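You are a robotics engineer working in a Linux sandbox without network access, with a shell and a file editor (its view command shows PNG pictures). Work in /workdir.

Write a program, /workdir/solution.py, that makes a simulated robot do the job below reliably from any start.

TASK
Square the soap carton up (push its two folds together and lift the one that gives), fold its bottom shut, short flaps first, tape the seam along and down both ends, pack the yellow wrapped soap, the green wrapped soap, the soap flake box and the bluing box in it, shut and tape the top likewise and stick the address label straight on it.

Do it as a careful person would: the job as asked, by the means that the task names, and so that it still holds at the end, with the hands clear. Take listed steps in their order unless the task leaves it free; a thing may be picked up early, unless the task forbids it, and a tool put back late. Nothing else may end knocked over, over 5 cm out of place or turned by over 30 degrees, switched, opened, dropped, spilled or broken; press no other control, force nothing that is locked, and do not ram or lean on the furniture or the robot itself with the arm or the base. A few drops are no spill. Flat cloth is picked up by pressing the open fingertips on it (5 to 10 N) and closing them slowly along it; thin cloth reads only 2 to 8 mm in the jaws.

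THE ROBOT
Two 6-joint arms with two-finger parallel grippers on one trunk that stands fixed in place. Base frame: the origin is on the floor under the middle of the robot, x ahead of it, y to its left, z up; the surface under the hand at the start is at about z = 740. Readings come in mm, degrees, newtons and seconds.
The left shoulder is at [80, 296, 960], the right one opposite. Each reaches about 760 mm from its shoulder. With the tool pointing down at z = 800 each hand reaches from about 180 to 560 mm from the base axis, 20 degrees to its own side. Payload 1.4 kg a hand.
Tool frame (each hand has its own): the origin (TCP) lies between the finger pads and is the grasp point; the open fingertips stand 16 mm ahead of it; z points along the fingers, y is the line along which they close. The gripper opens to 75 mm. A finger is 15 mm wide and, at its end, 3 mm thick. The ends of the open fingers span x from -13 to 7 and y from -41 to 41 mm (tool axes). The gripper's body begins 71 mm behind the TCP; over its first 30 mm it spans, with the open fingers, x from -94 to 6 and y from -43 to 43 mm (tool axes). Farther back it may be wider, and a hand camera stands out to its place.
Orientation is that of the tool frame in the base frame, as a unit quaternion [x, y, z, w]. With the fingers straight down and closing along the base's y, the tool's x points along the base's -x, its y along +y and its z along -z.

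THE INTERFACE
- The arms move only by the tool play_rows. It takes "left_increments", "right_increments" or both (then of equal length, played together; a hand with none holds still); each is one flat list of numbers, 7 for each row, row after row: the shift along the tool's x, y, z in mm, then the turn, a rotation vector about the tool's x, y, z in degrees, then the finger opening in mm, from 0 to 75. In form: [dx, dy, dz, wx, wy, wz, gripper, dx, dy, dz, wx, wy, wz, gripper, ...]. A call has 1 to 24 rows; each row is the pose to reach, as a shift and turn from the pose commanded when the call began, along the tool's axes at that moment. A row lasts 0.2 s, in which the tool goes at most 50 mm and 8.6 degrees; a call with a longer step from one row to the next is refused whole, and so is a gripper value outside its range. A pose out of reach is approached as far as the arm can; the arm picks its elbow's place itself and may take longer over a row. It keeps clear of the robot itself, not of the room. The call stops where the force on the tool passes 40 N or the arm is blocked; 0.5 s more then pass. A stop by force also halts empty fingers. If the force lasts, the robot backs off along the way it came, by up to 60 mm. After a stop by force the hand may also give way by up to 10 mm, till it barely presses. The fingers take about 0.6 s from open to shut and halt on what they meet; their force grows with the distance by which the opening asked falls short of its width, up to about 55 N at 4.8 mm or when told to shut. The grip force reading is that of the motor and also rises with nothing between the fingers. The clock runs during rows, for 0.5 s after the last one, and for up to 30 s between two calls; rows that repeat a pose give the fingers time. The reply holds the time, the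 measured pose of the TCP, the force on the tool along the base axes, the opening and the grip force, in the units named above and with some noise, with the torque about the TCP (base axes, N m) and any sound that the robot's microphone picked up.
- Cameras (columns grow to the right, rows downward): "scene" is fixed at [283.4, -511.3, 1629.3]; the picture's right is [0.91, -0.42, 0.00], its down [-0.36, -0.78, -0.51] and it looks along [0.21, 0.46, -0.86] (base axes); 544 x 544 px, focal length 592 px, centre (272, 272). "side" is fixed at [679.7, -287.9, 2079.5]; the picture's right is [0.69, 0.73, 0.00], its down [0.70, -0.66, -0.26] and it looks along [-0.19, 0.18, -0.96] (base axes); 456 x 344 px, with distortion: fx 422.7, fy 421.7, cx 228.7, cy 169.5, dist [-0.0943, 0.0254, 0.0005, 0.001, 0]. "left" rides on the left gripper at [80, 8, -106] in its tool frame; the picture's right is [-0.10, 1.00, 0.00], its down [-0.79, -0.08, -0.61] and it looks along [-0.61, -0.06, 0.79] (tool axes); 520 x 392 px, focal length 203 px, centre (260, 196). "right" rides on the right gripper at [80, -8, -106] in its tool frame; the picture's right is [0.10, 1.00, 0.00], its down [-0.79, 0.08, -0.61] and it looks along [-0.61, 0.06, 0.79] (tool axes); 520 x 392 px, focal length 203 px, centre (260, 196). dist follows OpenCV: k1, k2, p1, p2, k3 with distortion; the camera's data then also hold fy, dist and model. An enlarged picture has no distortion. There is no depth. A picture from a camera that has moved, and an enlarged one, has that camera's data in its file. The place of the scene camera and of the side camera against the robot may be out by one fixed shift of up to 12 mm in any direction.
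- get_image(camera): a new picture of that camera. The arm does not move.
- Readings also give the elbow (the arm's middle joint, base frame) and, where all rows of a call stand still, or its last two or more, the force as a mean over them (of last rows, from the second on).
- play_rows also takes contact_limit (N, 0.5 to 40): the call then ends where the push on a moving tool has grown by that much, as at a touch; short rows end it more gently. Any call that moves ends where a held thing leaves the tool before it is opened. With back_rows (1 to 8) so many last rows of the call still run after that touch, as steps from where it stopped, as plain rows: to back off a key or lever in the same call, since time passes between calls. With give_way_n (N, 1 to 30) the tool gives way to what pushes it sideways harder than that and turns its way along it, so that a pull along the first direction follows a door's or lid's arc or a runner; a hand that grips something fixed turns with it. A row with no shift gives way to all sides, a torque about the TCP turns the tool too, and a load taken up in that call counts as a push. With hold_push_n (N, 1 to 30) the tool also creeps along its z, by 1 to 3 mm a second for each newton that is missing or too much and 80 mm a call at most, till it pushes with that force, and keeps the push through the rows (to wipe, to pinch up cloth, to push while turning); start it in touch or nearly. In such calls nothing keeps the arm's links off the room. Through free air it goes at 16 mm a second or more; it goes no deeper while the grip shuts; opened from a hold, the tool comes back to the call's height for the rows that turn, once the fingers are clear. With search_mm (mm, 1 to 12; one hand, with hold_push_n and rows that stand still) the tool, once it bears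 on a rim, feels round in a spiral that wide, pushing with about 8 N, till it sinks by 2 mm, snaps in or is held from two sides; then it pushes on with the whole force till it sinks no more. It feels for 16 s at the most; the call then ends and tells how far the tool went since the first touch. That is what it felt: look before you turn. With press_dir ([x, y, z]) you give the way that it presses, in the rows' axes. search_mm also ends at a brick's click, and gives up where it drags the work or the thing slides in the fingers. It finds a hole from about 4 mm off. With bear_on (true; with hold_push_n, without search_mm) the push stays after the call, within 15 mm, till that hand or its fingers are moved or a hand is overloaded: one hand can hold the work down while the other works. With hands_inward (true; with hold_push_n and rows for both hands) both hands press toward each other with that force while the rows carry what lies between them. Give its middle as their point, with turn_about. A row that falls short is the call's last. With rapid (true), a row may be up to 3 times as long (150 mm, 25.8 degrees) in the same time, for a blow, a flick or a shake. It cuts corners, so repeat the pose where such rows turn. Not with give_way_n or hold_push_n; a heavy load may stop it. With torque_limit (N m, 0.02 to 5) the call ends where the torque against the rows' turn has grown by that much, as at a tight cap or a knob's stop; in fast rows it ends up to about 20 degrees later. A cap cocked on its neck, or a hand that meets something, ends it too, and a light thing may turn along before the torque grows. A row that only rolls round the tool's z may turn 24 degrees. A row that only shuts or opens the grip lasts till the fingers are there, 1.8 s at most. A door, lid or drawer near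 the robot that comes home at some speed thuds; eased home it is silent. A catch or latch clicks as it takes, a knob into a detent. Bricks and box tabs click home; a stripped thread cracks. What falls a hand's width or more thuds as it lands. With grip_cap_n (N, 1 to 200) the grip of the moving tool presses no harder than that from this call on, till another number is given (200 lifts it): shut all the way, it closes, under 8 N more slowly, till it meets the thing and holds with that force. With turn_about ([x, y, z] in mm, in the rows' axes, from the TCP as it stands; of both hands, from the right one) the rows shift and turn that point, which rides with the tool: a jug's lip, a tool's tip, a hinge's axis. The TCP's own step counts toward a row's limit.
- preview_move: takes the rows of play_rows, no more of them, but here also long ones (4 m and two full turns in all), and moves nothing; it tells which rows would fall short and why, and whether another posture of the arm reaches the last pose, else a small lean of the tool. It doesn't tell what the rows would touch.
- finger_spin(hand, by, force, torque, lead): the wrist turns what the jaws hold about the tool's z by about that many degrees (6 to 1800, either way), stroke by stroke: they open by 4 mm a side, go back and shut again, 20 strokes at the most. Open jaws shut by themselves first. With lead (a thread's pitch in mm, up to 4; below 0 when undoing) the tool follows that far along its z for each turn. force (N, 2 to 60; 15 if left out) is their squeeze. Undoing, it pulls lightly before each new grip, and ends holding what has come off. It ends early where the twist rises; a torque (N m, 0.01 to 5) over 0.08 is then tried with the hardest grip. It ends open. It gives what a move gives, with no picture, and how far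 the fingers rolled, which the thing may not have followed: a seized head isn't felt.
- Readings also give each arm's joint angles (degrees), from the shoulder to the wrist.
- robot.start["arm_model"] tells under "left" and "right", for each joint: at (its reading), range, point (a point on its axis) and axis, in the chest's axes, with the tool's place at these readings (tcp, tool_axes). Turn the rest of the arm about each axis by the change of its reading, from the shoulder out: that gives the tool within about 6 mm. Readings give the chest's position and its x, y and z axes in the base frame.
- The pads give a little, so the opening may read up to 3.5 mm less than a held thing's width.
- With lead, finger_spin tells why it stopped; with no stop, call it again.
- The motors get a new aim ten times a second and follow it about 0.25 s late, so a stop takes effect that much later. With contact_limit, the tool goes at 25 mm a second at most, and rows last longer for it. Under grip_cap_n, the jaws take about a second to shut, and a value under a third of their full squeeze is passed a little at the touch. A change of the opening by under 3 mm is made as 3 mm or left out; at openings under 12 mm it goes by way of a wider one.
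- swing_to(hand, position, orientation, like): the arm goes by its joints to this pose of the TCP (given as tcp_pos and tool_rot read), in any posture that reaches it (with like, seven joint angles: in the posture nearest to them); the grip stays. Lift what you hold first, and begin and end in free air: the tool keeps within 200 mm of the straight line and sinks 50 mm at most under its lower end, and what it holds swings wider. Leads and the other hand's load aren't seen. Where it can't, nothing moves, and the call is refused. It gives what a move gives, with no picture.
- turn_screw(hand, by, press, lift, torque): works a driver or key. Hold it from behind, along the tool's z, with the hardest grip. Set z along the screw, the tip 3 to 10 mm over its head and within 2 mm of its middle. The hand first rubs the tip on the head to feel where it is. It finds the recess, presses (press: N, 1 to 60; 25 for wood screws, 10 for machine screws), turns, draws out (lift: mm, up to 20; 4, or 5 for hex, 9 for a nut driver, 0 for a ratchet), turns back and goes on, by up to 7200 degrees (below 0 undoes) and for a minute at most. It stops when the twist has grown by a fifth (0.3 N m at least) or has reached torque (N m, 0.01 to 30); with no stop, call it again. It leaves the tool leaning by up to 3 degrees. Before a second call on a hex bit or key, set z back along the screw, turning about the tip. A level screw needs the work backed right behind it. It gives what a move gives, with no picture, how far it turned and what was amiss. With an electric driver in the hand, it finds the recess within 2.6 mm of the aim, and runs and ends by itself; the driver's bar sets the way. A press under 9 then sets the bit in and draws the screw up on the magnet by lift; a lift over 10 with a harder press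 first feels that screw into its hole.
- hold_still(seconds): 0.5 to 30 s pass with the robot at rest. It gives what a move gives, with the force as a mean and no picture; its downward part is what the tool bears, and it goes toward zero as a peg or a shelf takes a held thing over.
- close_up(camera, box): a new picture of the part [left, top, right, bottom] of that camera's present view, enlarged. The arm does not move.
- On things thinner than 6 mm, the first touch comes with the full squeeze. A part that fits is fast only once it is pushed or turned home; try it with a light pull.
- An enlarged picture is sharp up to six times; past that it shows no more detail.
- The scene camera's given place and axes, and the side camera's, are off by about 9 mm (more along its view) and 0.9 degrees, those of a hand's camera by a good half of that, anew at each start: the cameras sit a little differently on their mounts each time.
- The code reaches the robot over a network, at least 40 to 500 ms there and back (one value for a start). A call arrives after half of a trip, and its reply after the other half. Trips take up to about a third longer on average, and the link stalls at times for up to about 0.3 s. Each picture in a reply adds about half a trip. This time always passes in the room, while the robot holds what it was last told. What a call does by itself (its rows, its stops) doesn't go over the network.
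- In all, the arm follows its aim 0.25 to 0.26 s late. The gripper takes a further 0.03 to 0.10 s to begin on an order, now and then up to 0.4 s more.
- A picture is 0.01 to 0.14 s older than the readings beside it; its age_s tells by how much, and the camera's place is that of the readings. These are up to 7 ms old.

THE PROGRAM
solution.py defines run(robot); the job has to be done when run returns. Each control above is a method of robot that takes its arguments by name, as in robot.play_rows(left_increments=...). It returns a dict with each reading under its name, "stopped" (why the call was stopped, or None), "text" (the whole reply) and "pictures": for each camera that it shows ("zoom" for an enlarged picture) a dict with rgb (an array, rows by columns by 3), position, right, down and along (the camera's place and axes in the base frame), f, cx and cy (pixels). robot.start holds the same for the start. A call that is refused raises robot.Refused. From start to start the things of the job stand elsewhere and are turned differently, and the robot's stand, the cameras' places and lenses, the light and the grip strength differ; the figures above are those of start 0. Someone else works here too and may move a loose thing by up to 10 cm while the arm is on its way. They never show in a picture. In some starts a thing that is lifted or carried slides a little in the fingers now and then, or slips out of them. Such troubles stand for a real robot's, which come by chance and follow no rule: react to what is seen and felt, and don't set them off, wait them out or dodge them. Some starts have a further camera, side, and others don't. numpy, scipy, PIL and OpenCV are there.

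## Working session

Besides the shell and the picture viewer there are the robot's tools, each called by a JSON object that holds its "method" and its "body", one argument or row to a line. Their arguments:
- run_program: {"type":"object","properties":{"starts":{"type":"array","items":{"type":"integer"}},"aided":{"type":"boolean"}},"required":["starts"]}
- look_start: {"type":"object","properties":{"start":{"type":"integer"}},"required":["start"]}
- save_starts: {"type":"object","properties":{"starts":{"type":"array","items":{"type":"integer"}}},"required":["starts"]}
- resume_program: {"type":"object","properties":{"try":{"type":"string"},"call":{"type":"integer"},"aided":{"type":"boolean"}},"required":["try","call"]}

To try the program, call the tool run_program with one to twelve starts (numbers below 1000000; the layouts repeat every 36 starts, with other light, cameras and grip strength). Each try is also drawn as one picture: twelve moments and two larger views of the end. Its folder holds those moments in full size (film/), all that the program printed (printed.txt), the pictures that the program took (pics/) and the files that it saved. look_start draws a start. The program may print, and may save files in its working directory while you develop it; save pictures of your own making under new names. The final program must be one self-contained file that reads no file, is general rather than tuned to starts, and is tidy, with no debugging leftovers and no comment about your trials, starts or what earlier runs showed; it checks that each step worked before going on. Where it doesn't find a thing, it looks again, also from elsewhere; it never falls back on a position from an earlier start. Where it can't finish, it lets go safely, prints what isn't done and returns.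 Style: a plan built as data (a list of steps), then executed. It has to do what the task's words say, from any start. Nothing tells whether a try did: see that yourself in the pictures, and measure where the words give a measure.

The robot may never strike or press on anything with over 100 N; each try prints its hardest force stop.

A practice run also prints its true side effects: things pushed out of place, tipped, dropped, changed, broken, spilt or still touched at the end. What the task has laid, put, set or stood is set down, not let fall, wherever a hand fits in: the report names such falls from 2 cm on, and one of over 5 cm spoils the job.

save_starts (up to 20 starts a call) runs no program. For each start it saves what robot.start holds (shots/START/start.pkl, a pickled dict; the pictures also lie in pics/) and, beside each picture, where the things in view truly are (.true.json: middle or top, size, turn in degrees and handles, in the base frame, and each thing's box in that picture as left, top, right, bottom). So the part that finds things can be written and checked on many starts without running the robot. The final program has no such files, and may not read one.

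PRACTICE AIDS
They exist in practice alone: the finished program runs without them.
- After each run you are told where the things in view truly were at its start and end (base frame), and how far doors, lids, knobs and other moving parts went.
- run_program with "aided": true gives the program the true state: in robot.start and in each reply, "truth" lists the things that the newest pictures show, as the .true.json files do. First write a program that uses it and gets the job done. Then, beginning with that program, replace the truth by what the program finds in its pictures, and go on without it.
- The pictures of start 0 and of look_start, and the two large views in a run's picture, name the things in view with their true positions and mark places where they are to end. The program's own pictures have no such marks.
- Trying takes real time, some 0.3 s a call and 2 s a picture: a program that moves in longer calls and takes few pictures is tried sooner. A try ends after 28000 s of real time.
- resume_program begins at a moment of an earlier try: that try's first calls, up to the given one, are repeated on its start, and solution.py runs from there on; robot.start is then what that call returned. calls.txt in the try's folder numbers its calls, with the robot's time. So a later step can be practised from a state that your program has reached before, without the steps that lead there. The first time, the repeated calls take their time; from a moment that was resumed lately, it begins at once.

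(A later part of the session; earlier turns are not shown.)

```bash
cd /workdir; wc -l src/*.py dev/dbg.py
```

```text
   170 src/a_base.py
    68 src/b_shape.py
   238 src/c_calib.py
   164 src/d_rig.py
   178 src/e_plan.py
    52 src/f_carton.py
    20 src/g_gun.py
   166 src/h_see.py
   187 src/i_things.py
   188 src/j_job.py
   177 src/k_goods.py
   189 src/l_square.py
   118 src/m_turn.py
   155 src/n_flaps.py
   203 src/o_tape.py
    82 src/p_label.py
    79 src/y_run.py
   158 dev/dbg.py
  2592 total
```

```bash
cd /workdir; cat src/a_base.py src/b_shape.py
```

```text
import functools
import itertools
import math
import re

import cv2
import numpy as np
from scipy.spatial.distance import cdist
from scipy.spatial.transform import Rotation

HANDS = ("left", "right")
CAMERAS = ("scene", *HANDS)
OTHER = {"left": "right", "right": "left"}
TABLE = 740.0


# ---------------------------------------------------------------- geometry

def vec(*values):
    return np.array(values, float)


def unit(v):
    return np.asarray(v, float) / np.linalg.norm(v)


def turn(rotvec):
    """Rotation matrix of a rotation vector in degrees."""
    return cv2.Rodrigues(np.radians(np.asarray(rotvec, float)))[0]


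def turn_of(matrix):
    return np.degrees(Rotation.from_matrix(matrix).as_rotvec())


def cos(angle):
    return math.cos(math.radians(angle))


def sin(angle):
    return math.sin(math.radians(angle))


def rx(a):
    return np.array([[1, 0, 0], [0, cos(a), -sin(a)], [0, sin(a), cos(a)]])


def ry(a):
    return np.array([[cos(a), 0, sin(a)], [0, 1, 0], [-sin(a), 0, cos(a)]])


def rz(a):
    return np.array([[cos(a), -sin(a), 0], [sin(a), cos(a), 0], [0, 0, 1]])


def heading(v):
    return math.degrees(math.atan2(v[1], v[0]))


def wrap(angle, period=360.0):
    return (angle + period / 2) % period - period / 2


def tool_axes(z, x):
    """Tool frame with the fingers along z and its x as near to x as can be."""
    z = unit(z)
    x = unit(np.asarray(x, float) - z * np.dot(z, x))
    return np.column_stack([x, np.cross(z, x), z])


DOWN = ry(180)
UP = vec(0, 0, 1)


class Pose:
    """A place p and axes R; pose @ pose chains, pose(points) maps points."""

    def __init__(self, p=(0, 0, 0), R=np.eye(3)):
        self.p, self.R = np.array(p, float), np.array(R, float)

    def __matmul__(self, other):
        return Pose(self(other.p), self.R @ other.R)

    def __call__(self, points):
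        return np.asarray(points, float) @ self.R.T + self.p

    def inv(self):
        return Pose(-self.R.T @ self.p, self.R.T)

    def shifted(self, shift):
        return Pose(self.p + shift, self.R)

    def backed(self, distance):
        return self.shifted(-distance * self.R[:, 2])

    def towards(self, other, share):
        twist = turn_of(self.R.T @ other.R)
        return Pose(self.p + share * (other.p - self.p), self.R @ turn(share * twist))

    def gap(self, other):
        return np.linalg.norm(other.p - self.p), np.linalg.norm(turn_of(self.R.T @ other.R))


# ---------------------------------------------------------------- the arms

SIDE = {"left": -1, "right": 1}
SAFE_RANGE = np.array([[-100, 120], [-60, 110], [32, 168], [-86, 86], [5, 175], [-116, 116.0]])
UPPER_ARM, FOREARM, WRIST = vec(0, 0, 264), vec(-60, 0, 245), vec(0, 0, 73.9)
WRIST_TO_TCP = vec(44, 0, 166.4)


def arm_base(hand):
    return vec(60, -300 * SIDE[hand], 960)


def arm_frames(hand, q):
    """Frames of upper arm, forearm, wrist link and tool for six joint angles."""
    s = SIDE[hand]
    upper = Pose(arm_base(hand), rz(s * q[0])) @ Pose((20, 0, 0), ry(q[1]))
    fore = upper @ Pose(UPPER_ARM, ry(q[2]))
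    wrist = fore @ Pose(FOREARM, ry(q[3]))
    tool = wrist @ Pose(WRIST, rx(s * (q[4] - 90)) @ rz(s * q[5])) @ Pose(WRIST_TO_TCP)
    return upper, fore, wrist, tool


def forward(hand, q):
    return arm_frames(hand, q)[-1]


def inverse(hand, pose):
    """Joint angles for a tool pose; too far away, the elbow angle comes out too small."""
    s = SIDE[hand]
    centre = pose(-WRIST_TO_TCP) - arm_base(hand)
    yaw = heading(centre)
    local = rz(-yaw) @ pose.R
    lean = math.degrees(math.asin(min(1, max(-1, -local[1, 2]))))
    pitch = wrap(heading(local[[2, 0], 2]) - 135) + 135
    roll = heading(((ry(pitch) @ rx(lean)).T @ local)[:, 0])
    out = math.hypot(centre[0], centre[1]) - 20 - WRIST[2] * sin(pitch)
    up = centre[2] - WRIST[2] * cos(pitch)
    a, b = UPPER_ARM[2], math.hypot(FOREARM[0], FOREARM[2])
    bend_cos = (out ** 2 + up ** 2 - a * a - b * b) / (2 * a * b)
    bend = math.degrees(math.acos(min(1, max(-1, bend_cos))))
    shoulder = heading((up, out)) - heading((a + b * cos(bend), b * sin(bend)))
    elbow = bend + heading((FOREARM[2], -FOREARM[0])) - 100 * max(0.0, bend_cos - 1)
    return vec(s * yaw, shoulder, elbow, pitch - shoulder - elbow, 90 + s * lean, s * roll)


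def sag(q):
    """How far the joints give under the arm's own weight, beyond their readings."""
    pitch = q[1] + q[2] + q[3]
    hang = 0.9 * sin(pitch) * cos(q[4] - 90) + 0.5 * sin(pitch) - 0.22 * cos(pitch)
    lean = 0.5 * cos(pitch) * -sin(q[4] - 90)
    fore = 3.2 * sin(q[1] + q[2] - 14) + hang
    upper = 8.0 * sin(q[1]) + fore
    return vec(0, 0.04 * upper, 0.04 * fore, 0.45 * hang + 0.14 * np.tanh(hang / 0.05),
               0.45 * lean + 0.14 * np.tanh(lean / 0.05), 0)


FRICTION = vec(0.22, 0.52, 0.55, 0.38, 0.45, 0.42)
STIFFNESS = vec(80, 80, 80, 10, 10, 10)
TIP = vec(0, 0, 15)


def pushing(hand, pose, force, point=TIP):
    """The pose to command so that the soft arm stands at pose, exerting force at a tool point."""
    q = inverse(hand, pose)
    slopes = np.array([forward(hand, q + d)(point) - forward(hand, q - d)(point) for d in 0.5 * np.eye(6)])
    torques = np.degrees(slopes) @ np.asarray(force, float) / 1000
    return forward(hand, q + np.degrees(torques / STIFFNESS))

# ---------------------------------------------------------------- shapes and clearance

class Block:
    """A block: the pose of its middle and its size along that pose's axes."""

    def __init__(self, pose, size):
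        self.pose, self.size = pose, np.array(size, float)

    def corners(self):
        return self.pose(self.size / 2 * np.array([(x, y, z) for x in (-1, 1) for y in (-1, 1) for z in (-1, 1)]))

    def moved(self, pose):
        return Block(pose @ self.pose, self.size)

    def dots(self):
        """Balls without a radius, all over the block."""
        xs, ys, zs = (np.linspace(-s / 2, s / 2, 2 + int(s / 30)) for s in self.size)
        return placed(self.pose, np.array([(x, y, z, 0) for x in xs for y in ys for z in zs]))


def span(frame, xs, ys, zs):
    """The block between these bounds along the axes of a frame."""
    return Block(frame @ Pose(np.mean([xs, ys, zs], axis=1)), np.ptp([xs, ys, zs], axis=1))


FINGER_SECTIONS = ((12.5, 3, -9), (5, 4, -16), (-4, 6, -25), (-14, 8, -34), (-25, 13, -45), (-38, 19, -60), (-54, 26, -94))
FINGER_BALLS = np.array([[x, thick - r, z, r] for z, thick, back in FINGER_SECTIONS for r in [max(3.5, thick / 2)]
                         for x in np.linspace(8 - r, back + r, 2 + int((8 - back) / (2 * r + 12)))])
BODY_BALLS = np.array([[x, y, -75, 14] for x in (-80, -55, -30, -5) for y in (-30, 0, 30)]
                      + [[-44, 0, z, 31] for z in (-105, -135, -170)]
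                      + [[-80, 0, -100, 15], [88, 0, -121, 19]] + [[x, 0, -122, 6] for x in range(0, 70, 11)], float)
WRIST_BALLS = np.array([[0, 0, 0, 38], [0, 0, 40, 34], [-50, 0, 74, 34], [0, 0, 74, 34]], float)
ARM_BALLS = np.array([[-60, 0, z, 36] for z in (60, 110, 160, 205)] + [[0, 0, 0, 48]], float)
UPPER_BALLS = np.array([[0, 0, z, 46] for z in range(0, 264, 44)], float)
NOTHING = np.zeros((0, 4))


def placed(pose, balls):
    return np.column_stack([pose(balls[:, :3]), balls[:, 3]])


@functools.lru_cache(maxsize=None)
def gripper_balls(opening):
    finger = FINGER_BALLS + (0, opening / 2, 0, 0)
    return np.vstack([np.stack([finger, finger * (1, -1, 1, 1)], 1).reshape(-1, 4), BODY_BALLS])


def hand_balls(hand, pose, opening, q):
    """Balls (centre, radius) that cover fingers, gripper, camera and forearm; the fingertips come first."""
    _, fore, wrist, _ = arm_frames(hand, q)
    return np.vstack([placed(pose, gripper_balls(opening)), placed(wrist, WRIST_BALLS), placed(fore, ARM_BALLS)])


def clearances(balls, blocks):
    """For each ball, its distance from the nearest of the blocks."""
    places, axes, sizes = (np.array(v) for v in zip(*[(b.pose.p, b.pose.R, b.size) for b in blocks]))
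    excess = np.abs((balls[:, :3] - places[:, None]) @ axes) - sizes[:, None] / 2
    return (np.sqrt((np.maximum(excess, 0) ** 2).sum(2)) + np.minimum(excess.max(2), 0)).min(0) - balls[:, 3]


def balls_apart(a, b):
    return (cdist(a[:, :3], b[:, :3]) - b[:, 3]).min(1) - a[:, 3]


ROBOT = [Block(Pose((45, 0, 825)), (250, 880, 66)), Block(Pose((-30, 0, 1200)), (70, 70, 700)),
         Block(Pose((65, 300, 930)), (100, 100, 150)), Block(Pose((65, -300, 930)), (100, 100, 150))]
TABLE_TOP = Block(Pose((600, 0, TABLE - 50)), (800, 2000, 100))
```

```bash
cd /workdir; cat src/d_rig.py
```

```text
# ---------------------------------------------------------------- moving

class Trouble(Exception):
    """A step did not work out."""


def in_steps(start, goals, step, spin):
    """Rows of poses, by hand, through the goals, no more than step mm and spin degrees apart."""
    rows = []
    for goal in goals:
        far, turned = np.max([start[h].gap(goal[h]) for h in goal], axis=0)
        count = max(1, int(np.ceil(max(far / step, turned / spin) - 1e-6)))
        rows += [{h: start[h].towards(goal[h], (i + 1) / count) for h in goal} for i in range(count)]
        start = goal
    return rows


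class Rig:
    """The robot in true coordinates: corrects readings and commands by the calibration."""

    def __init__(self, robot):
        self.robot, self.reply = robot, robot.start
        self.offsets = {h: np.zeros(6) for h in HANDS}
        self.told = {h: self.read(h) for h in HANDS}
        self.aim = {h: self.pose(h) for h in HANDS}
        self.lead = {h: np.zeros(6) for h in HANDS}
        self.led = {h: inverse(h, self.aim[h]) for h in HANDS}
        self.grip = {h: float(np.clip(round(self.opening(h)), 0, 75)) for h in HANDS}
        self.nominal_mounts = {h: Pose((80, -8 * SIDE[h], -106), tool_axes(
            (-0.6097, 0.0597 * SIDE[h], 0.7902), (0.0974 * SIDE[h], 0.9953, 0))) for h in HANDS}
        self.mounts = dict(self.nominal_mounts)
        self.scene = View(robot.start["pictures"]["scene"], "scene")
        self.casts = dict.fromkeys(CAMERAS, np.zeros(3))
        self.held, self.unsure, self.heard = dict.fromkeys(HANDS, NOTHING), set(), []

    def read(self, hand):
        return Pose(self.reply[hand + "_tcp_pos"], Rotation.from_quat(self.reply[hand + "_tool_rot"]).as_matrix())

    def opening(self, hand):
        return self.reply[hand + "_opening"]

    def to_true(self, hand, pose):
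        q = inverse(hand, pose)
        return forward(hand, q + sag(q) + self.offsets[hand])

    def pose(self, hand):
        return self.to_true(hand, self.read(hand))

    def room(self, hand, pose):
        """Degrees that the joints have left to their ends at this pose."""
        q = inverse(hand, pose) - self.offsets[hand]
        return min((q - SAFE_RANGE[:, 0]).min(), (SAFE_RANGE[:, 1] - q).min())

    def adopt(self, calibration):
        self.offsets, self.mounts = calibration["offsets"], calibration["mounts"]
        self.scene.pose = nudged(self.scene.told, calibration["scene"])
        self.aim = {h: forward(h, self.led[h] + self.offsets[h]) for h in HANDS}

    def balls(self, hand):
        """Balls that cover the whole arm as it stands, with what it holds."""
        pose = self.pose(hand)
        q = inverse(hand, pose)
        return np.vstack([hand_balls(hand, pose, round(self.opening(hand)), q),
                          placed(arm_frames(hand, q)[0], UPPER_BALLS), placed(pose, self.held[hand])])

    def look(self, camera, box=None):
        if box is None:
            picture = self.robot.get_image(camera=camera)["pictures"][camera]
        else:
            picture = self.robot.close_up(camera=camera, box=[int(v) for v in box])["pictures"]["zoom"]
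        view = View(picture, camera, self.scene.pose)
        if camera in HANDS:
            tool = view.told @ self.nominal_mounts[camera].inv()
            view.joints = inverse(camera, tool)
            view.pose = self.to_true(camera, tool) @ self.mounts[camera]
        view.cast = self.casts[camera]
        view.mask_out(np.vstack([self.balls(h) for h in HANDS]))
        return view

    def look_at(self, place, size, cameras=CAMERAS):
        """Views of the space this wide around a place, from those of the cameras that have it before them."""
        views = []
        for camera in cameras:
            if camera in HANDS:
                pose, f, frame = self.pose(camera) @ self.mounts[camera], 203, vec(520, 392)
            else:
                pose, f, frame = self.scene.pose, self.scene.f, 2 * self.scene.centre
            local = pose.inv()(place)
            depth = max(local[2], 1)
            middle, half = frame / 2 + f * local[:2] / depth, frame / frame[1] * f * size / 2 / depth
            if local[2] > 40 and (np.abs(middle - frame / 2) < frame / 2 + 0.4 * half).all():
                low = np.clip(middle - half, 0, frame - 2 * half)
                views.append(self.look(camera, (*low, *low + 2 * half) if half[1] < 0.4 * frame[1] else None))
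        return views

    def command(self, hand, pose):
        """The pose to ask for, with the joints led on by as much as their friction holds them back."""
        q = inverse(hand, pose) - self.offsets[hand]
        self.lead[hand] = np.clip(self.lead[hand] + 2.5 * (q - self.led[hand]), -FRICTION, FRICTION)
        self.led[hand] = q
        return forward(hand, np.clip(q - sag(q) + self.lead[hand], SAFE_RANGE[:, 0], SAFE_RANGE[:, 1]))

    def follow(self, paths, grips=None, step=35.0, spin=7.0, rest=0, may_stop=False, **options):
        """Leads one or both hands through lists of poses in step."""
        grips = {h: float((grips or {}).get(h, self.grip[h])) for h in paths}
        goals = [{h: path[min(k, len(path) - 1)] for h, path in paths.items()}
                 for k in range(max(len(path) for path in paths.values()))]
        goals = in_steps(self.aim, goals, step, spin)
        rows = in_steps(self.told, [{h: self.command(h, goal[h]) for h in paths} for goal in goals], 49.5, 8.5)
        rows += [rows[-1]] * rest
        self.grip.update(grips)
        for first in range(0, len(rows), 24):
            chunk, increments = rows[first:first + 24], {}
            for h in paths:
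                shifts = [self.told[h].inv() @ row[h] for row in chunk]
                increments[h + "_increments"] = [float(v) for s in shifts for v in (*s.p, *turn_of(s.R), grips[h])]
            self.reply = self.robot.play_rows(**increments, **options)
            self.heard += re.findall(r"\w+", " ".join(re.findall(r"heard: (.*)", self.reply["text"])))
            short = re.search(r"(\w+) hand out of reach.*?row (\d+)", self.reply["text"])
            stopped = self.reply["stopped"] or short and short[0]
            if stopped: log('STOP', [l for l in self.reply["text"].split(chr(10)) if not l.startswith(('left_', 'right_', 'chest', 'time')) and 'allow a turn' not in l])  # DEV
            for h in paths:
                self.told[h], self.aim[h] = chunk[int(short[2]) - 1 if short else -1][h], goals[-1][h]
                if stopped:
                    self.aim[h] = self.to_true(h, self.told[h])
                if self.reply["stopped"] or short and short[1] == h:
                    self.told[h], self.aim[h] = self.read(h), self.pose(h)
                    self.unsure.add(h)
            if stopped and may_stop:
                return
            if stopped:
                raise Trouble(f"stopped: {stopped}")

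    def both(self, pairs, **options):
        """Leads both hands through a list of poses by hand."""
        self.follow({h: [pair[h] for pair in pairs] for h in HANDS}, **options)

    def wait(self, seconds):
        self.reply = self.robot.hold_still(seconds=seconds)

    def resync(self, hand):
        """In free air: sets the commanded pose anew, which a call that ended early leaves in doubt."""
        self.aim[hand] = self.pose(hand)
        self.told[hand] = told = self.command(hand, self.aim[hand])
        self.reply = self.robot.swing_to(hand=hand, position=told.p.tolist(), like=self.reply[hand + "_joint angles"],
                                         orientation=Rotation.from_matrix(told.R).as_quat().tolist())
        self.unsure.discard(hand)

    def go(self, hand, *poses, grip=None, **options):
        self.follow({hand: poses}, None if grip is None else {hand: grip}, **options)

    def set_grip(self, hand, grip, rest=3, **options):
        self.go(hand, self.aim[hand], grip=grip, rest=rest, **options)

    def settle(self, hand, goal, within=1.5, tries=3):
        """Moves the command on until the hand itself stands at the goal."""
        for _ in range(tries):
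            at = self.pose(hand)
            far, turned = at.gap(goal)
            if far < within and turned < within:
                break
            aim = self.aim[hand]
            self.go(hand, Pose(aim.p + 0.9 * (goal.p - at.p), turn(0.9 * turn_of(goal.R @ at.R.T)) @ aim.R), rest=1)
```

```bash
cd /workdir; cat src/e_plan.py src/f_carton.py src/g_gun.py
```

```text
# ---------------------------------------------------------------- choosing postures

class Stance:
    """Poses of one or both hands at one moment, with the work that their tips may touch."""

    def __init__(self, poses, work=(), openings=None, held=()):
        self.poses, self.work, self.openings, self.held, self.others = poses, list(work), openings or {}, held, []


COMFORT = vec(10, 10, 14, 10, 10, 12)


def strain(stance, obstacles):
    """How far joints and clearances fall short of what is comfortable; all zero if they don't."""
    parts, bodies = [], []
    for hand, pose in stance.poses.items():
        q, opening = inverse(hand, pose), stance.openings.get(hand, 0)
        parts.append(1.5 * (COMFORT - np.minimum(q - SAFE_RANGE[:, 0], SAFE_RANGE[:, 1] - q)))
        bodies.append(hand_balls(hand, pose, opening, q))
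        behind_tips = np.linalg.norm(gripper_balls(opening)[:, [0, 2]] - (0, 15), axis=1)
        wanted = np.r_[np.clip(0.2 * behind_tips - 3, -3, 12), np.full(9, 15)]
        parts.append(wanted - clearances(bodies[-1], stance.work + [TABLE_TOP]))
        parts.append(14 - clearances(bodies[-1], obstacles + stance.others + ROBOT))
    if len(stance.held):
        parts.append(10 - clearances(stance.held, obstacles + ROBOT))
        bodies[-1] = np.vstack([bodies[-1], stance.held])
    if len(bodies) == 2:
        parts.append(25 - balls_apart(*bodies))
    return np.maximum(np.concatenate(parts), 0)


def worst(stances, obstacles):
    return max(strain(stance, obstacles).max() for stance in stances)


def minimise(residuals, x, rounds=14, longest=1.5):
    """Damped Gauss-Newton steps on the sum of squares; gives the numbers and their residuals."""
    now, damping = residuals(x), 1.0
    for _ in range(rounds):
        slopes = np.array([residuals(x + d) - now for d in 0.02 * np.eye(len(x))]).T / 0.02
        for _ in range(5):
            step = np.linalg.solve(slopes.T @ slopes + damping * np.eye(len(x)), -slopes.T @ now)
            step *= min(1.0, longest / (np.abs(step).max() + 1e-9))
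            after = residuals(x + step)
            if after @ after < now @ now:
                break
            damping, longest = 5 * damping, 0.6 * np.abs(step).max()
        else:
            break
        gain, x, now, damping = now @ now - after @ after, x + step, after, damping / 3
        if gain < 0.3 + 0.01 * (now @ now):
            break
    return x, now


def tune(stances_of, usual, leeway, obstacles=(), starts=()):
    """The numbers near the usual ones for which all stances are comfortable, and the worst strain left."""
    usual, leeway, best = np.array(usual, float), np.array(leeway, float), None

    def residuals(x):
        return np.concatenate([2 * x] + [strain(s, list(obstacles)) for s in stances_of(usual + leeway * x)])

    for first in (usual, *starts):
        x, left = minimise(residuals, (np.array(first) - usual) / leeway)
        if best is None or left @ left < best[0]:
            best = left @ left, usual + leeway * x, left[len(x):].max()
        if best[2] < 3:
            break
    return best[1:]


def leaning(frame, toward, left, spin):
    """Fingers down in a frame, the hand spun about them and then leant along its x and y."""
    return frame.R @ turn((-left, toward, 0)) @ rz(spin) @ DOWN


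# ---------------------------------------------------------------- ways through free air

class Space:
    """Tells which joint angles of one arm keep clear of blocks and of the other arm."""

    def __init__(self, rig, hand, blocks, other, opening, held):
        self.hand, self.blocks, self.other = hand, list(blocks) + ROBOT + [TABLE_TOP], other
        self.opening, self.held = opening, held
        self.low, self.high = (SAFE_RANGE + rig.offsets[hand][:, None] + (2, -2)).T
        self.ends = []

    def balls(self, q):
        pose = forward(self.hand, q)
        return np.vstack([hand_balls(self.hand, pose, self.opening, q), placed(pose, self.held)])

    def room(self, q):
        balls = self.balls(q)
        return min(clearances(balls, self.blocks).min(), balls_apart(balls, self.other).min() - 8)

    def free(self, q):
        """Well clear, or near an end of the way and no closer to things than that end is."""
        return self.room(q) >= min([22] + [room - 1.5 + 0.7 * np.abs(q - end).max() for end, room in self.ends])

    def open_between(self, a, b):
        count = int(np.abs((b - a) * JOINT_REACH).sum() / 14) + 2
        return all(self.free(a + (b - a) * share) for share in (0.5 + 0.618 * np.arange(count)) % 1)

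    def way(self, start, goal):
        """Joint angles from start to goal, by way of as few and as near postures as can be found."""
        self.ends = [(q, self.room(q)) for q in (start, goal)]
        if self.open_between(start, goal):
            return [start, goal]
        random = np.random.default_rng(0)
        trees = [[start]], [[goal]]
        for k in range(1500):
            mine, theirs = trees[k % 2], trees[1 - k % 2]
            stem = mine[random.integers(len(mine))]
            spread = random.choice([4, 10, 20]) * vec(0.7, 0.7, 0.7, 1.2, 1.2, 1.5)
            share = random.choice([0, 0.3, 0.5])
            q = np.clip(stem[-1] + share * (theirs[0][0] - stem[-1]) + random.normal(0, spread), self.low, self.high)
            if self.free(q) and self.open_between(stem[-1], q):
                mine.append(stem + [q])
                for branch in sorted(theirs, key=lambda b: np.abs(b[-1] - q).sum())[:2]:
                    if self.open_between(q, branch[-1]):
                        return self.shortened((mine[-1] + branch[::-1])[::1 - 2 * (k % 2)])
        raise Trouble(f"no free way for the {self.hand} hand")

    def shortened(self, way):
        for _ in range(3):
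            for i in range(len(way) - 2, 0, -1):
                if self.open_between(way[i - 1], way[i + 1]):
                    del way[i]
                    continue
                nearer = 0.6 * way[i] + 0.2 * (way[i - 1] + way[i + 1])
                if self.free(nearer) and all(self.open_between(nearer, way[j]) for j in (i - 1, i + 1)):
                    way[i] = nearer
        return way


JOINT_REACH = vec(6, 6, 5, 4, 3, 2)


def row_joints(hand, way, step):
    """Joint angles along a way, one row of motion apart."""
    rows = [way[0]]
    for a, b in zip(way, way[1:]):
        count = int(np.abs(b - a).max() / 0.8) + 1
        fine = [a + (b - a) * (i + 1) / count for i in range(count)]
        for q in fine[:-1]:
            far, turned = forward(hand, rows[-1]).gap(forward(hand, q))
            if far > 0.8 * step or turned > step / 7:
                rows.append(q)
        rows.append(b)
    return rows


def travel(rig, goals, blocks, grips=None, step=44.0, rest=0):
    """Takes one or both hands through free air to their goals, together where that is safe."""
    grips = grips or {}
    for hand in rig.unsure & set(goals):
        rig.resync(hand)
    at = {h: inverse(h, rig.pose(h) if h not in goals else rig.aim[h]) for h in HANDS}
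    spaces = {h: Space(rig, h, blocks, None, max(rig.grip[h], grips.get(h, 0)), rig.held[h]) for h in HANDS}
    ends = {h: inverse(h, goal) for h, goal in goals.items()}
    order = sorted(goals, key=lambda h: -balls_apart(spaces[h].balls(ends[h]), spaces[OTHER[h]].balls(at[OTHER[h]])).min())
    rows = {}
    for hand in order:
        if rig.room(hand, goals[hand]) < -2:
            raise Trouble(f"out of reach for the {hand} hand")
        spaces[hand].other = spaces[OTHER[hand]].balls(at[OTHER[hand]])
        rows[hand] = row_joints(hand, spaces[hand].way(at[hand], ends[hand]), step)
        at[hand] = ends[hand]
    if len(order) == 2:
        first, second = order
        for wait in range(0, len(rows[first]) + 3, 3):
            later = rows[second][:1] * wait + rows[second]
            pairs = [(rows[first][min(k, len(rows[first]) - 1)], q) for k, q in enumerate(later + later[-1:] * len(rows[first]))]
            if all(balls_apart(spaces[first].balls(a), spaces[second].balls(b)).min() > 25 for a, b in pairs):
                break
        rows[second] = later
    rig.follow({h: [forward(h, q) for q in rows[h][1:]] for h in rows}, grips, step=49, spin=8.4, rest=rest)

# ---------------------------------------------------------------- the carton

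BOARD, FLAP = 3.5, 86.0
HALF_LENGTH, HALF_WIDTH, SHORT_HINGE, LONG_HINGE = 121.75, 86.75, 47.0, 50.5
FLAPS = {"left": (0, 1), "right": (0, -1), "far": (1, 0), "near": (-1, 0)}


def flap_frame(box, flap, angle):
    """Frame on the hinge of an upper flap: x out of its outer face, z up the flap. box is the frame
    of the standing carton: in the middle of its walls, y along the seam to the left, z up."""
    x, y = FLAPS[flap]
    return box @ Pose((x * HALF_WIDTH, y * HALF_LENGTH, LONG_HINGE if x else SHORT_HINGE),
                      rz(heading((x, y))) @ ry(-angle))


def carton_blocks(box, angles, solid=True):
    """The standing carton as blocks: its walls down to the table, and the upper flaps at these angles."""
    depth = box.p[2] - TABLE
    blocks = [Block(flap_frame(box, f, a) @ Pose((0, 0, FLAP / 2)), (BOARD, 233 if FLAPS[f][0] else 163, FLAP))
              for f, a in angles.items()]
    if solid:
        return blocks + [Block(box @ Pose((0, 0, (SHORT_HINGE - depth) / 2)), (177, 247, SHORT_HINGE + depth))]
    return blocks + [Block(flap_frame(box, f, 0) @ Pose((0, 0, -(depth + 50) / 2)),
                           (BOARD, 247 if FLAPS[f][0] else 177, depth + 50)) for f in FLAPS]


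def fingertip(axes, normal, opening=0.0, side=0):
    """The point of a fingertip, in the tool frame, that meets a face with this outward normal."""
    return vec(0.5, side * (opening / 2 + 1), 13.5) - vec(6.5, 1.5, 2.5) * np.tanh(3 * axes.T @ normal)


def touching(axes, point, normal, gap=0.0, opening=0.0, side=0):
    return Pose(point + gap * normal - axes @ fingertip(axes, normal, opening, side), axes)


def on_flap(box, flap, angle, radius, along, axes, gap=0.0, opening=0.0, side=0):
    """The hand with a fingertip on the outer face of a flap; along counts toward the box's x or y."""
    frame = flap_frame(box, flap, angle)
    point = frame((BOARD / 2, 0, radius)) + along * box.R[:, 1 if FLAPS[flap][0] else 0]
    return touching(axes, point, frame.R[:, 0], gap, opening, side)


def flap_push(box, flap, angle, radius):
    """The force that a flap takes, this far from its hinge, on its way to being shut."""
    moment = (290 if FLAPS[flap][0] else 205) * min(1.0, 0.1 + angle / 60)
    return -moment / radius * flap_frame(box, flap, angle).R[:, 0]


def blend(x, at, knots):
    """Numbers between rows of x, which hold at the knots."""
    return np.array([np.interp(at, knots, column) for column in np.reshape(x, (len(knots), -1)).T])

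# ---------------------------------------------------------------- the tape gun

# Its frame: origin in the roller, x from the handle toward the roller, z up as it lies on the table.
ROLLER, ROLL, HANDLE_Y, GUN_WEIGHT, GUN_MIDDLE = 12.0, vec(-106, 58, 0), 30.0, 4.5, vec(-125, 50, 0)
GUN_BALLS = np.array([[0, 0, z, 12] for z in (-17, 0, 17)] + [[-11, 20, z, 6] for z in (-20, 0, 20)]
                     + [[ROLL[0] + 40 * cos(a), ROLL[1] + 40 * sin(a), z, 16] for a in range(0, 360, 40) for z in (-14, 14)]
                     + [[x, HANDLE_Y, 2, 16] for x in (-180, -215, -250, -284)]
                     + [[x, 8, -24, 6] for x in (-30, -60, -90)], float)


def gun_grasp(back, tilt, flipped):
    """The hand on the handle, in the gun's frame; flipped, its camera looks from over the roll."""
    return Pose((-back, HANDLE_Y, -4), ry(-tilt) @ DOWN @ rz(180 * flipped))


def gun_at(box, along, height, rise):
    """The gun over the seam: roller at this place against the carton's top, handle raised by rise."""
    x = vec(0, -cos(rise), -sin(rise))
    return box @ Pose((0, along, LONG_HINGE + BOARD / 2 + height), np.column_stack([x, np.cross((-1, 0, 0), x), (-1, 0, 0)]))
```

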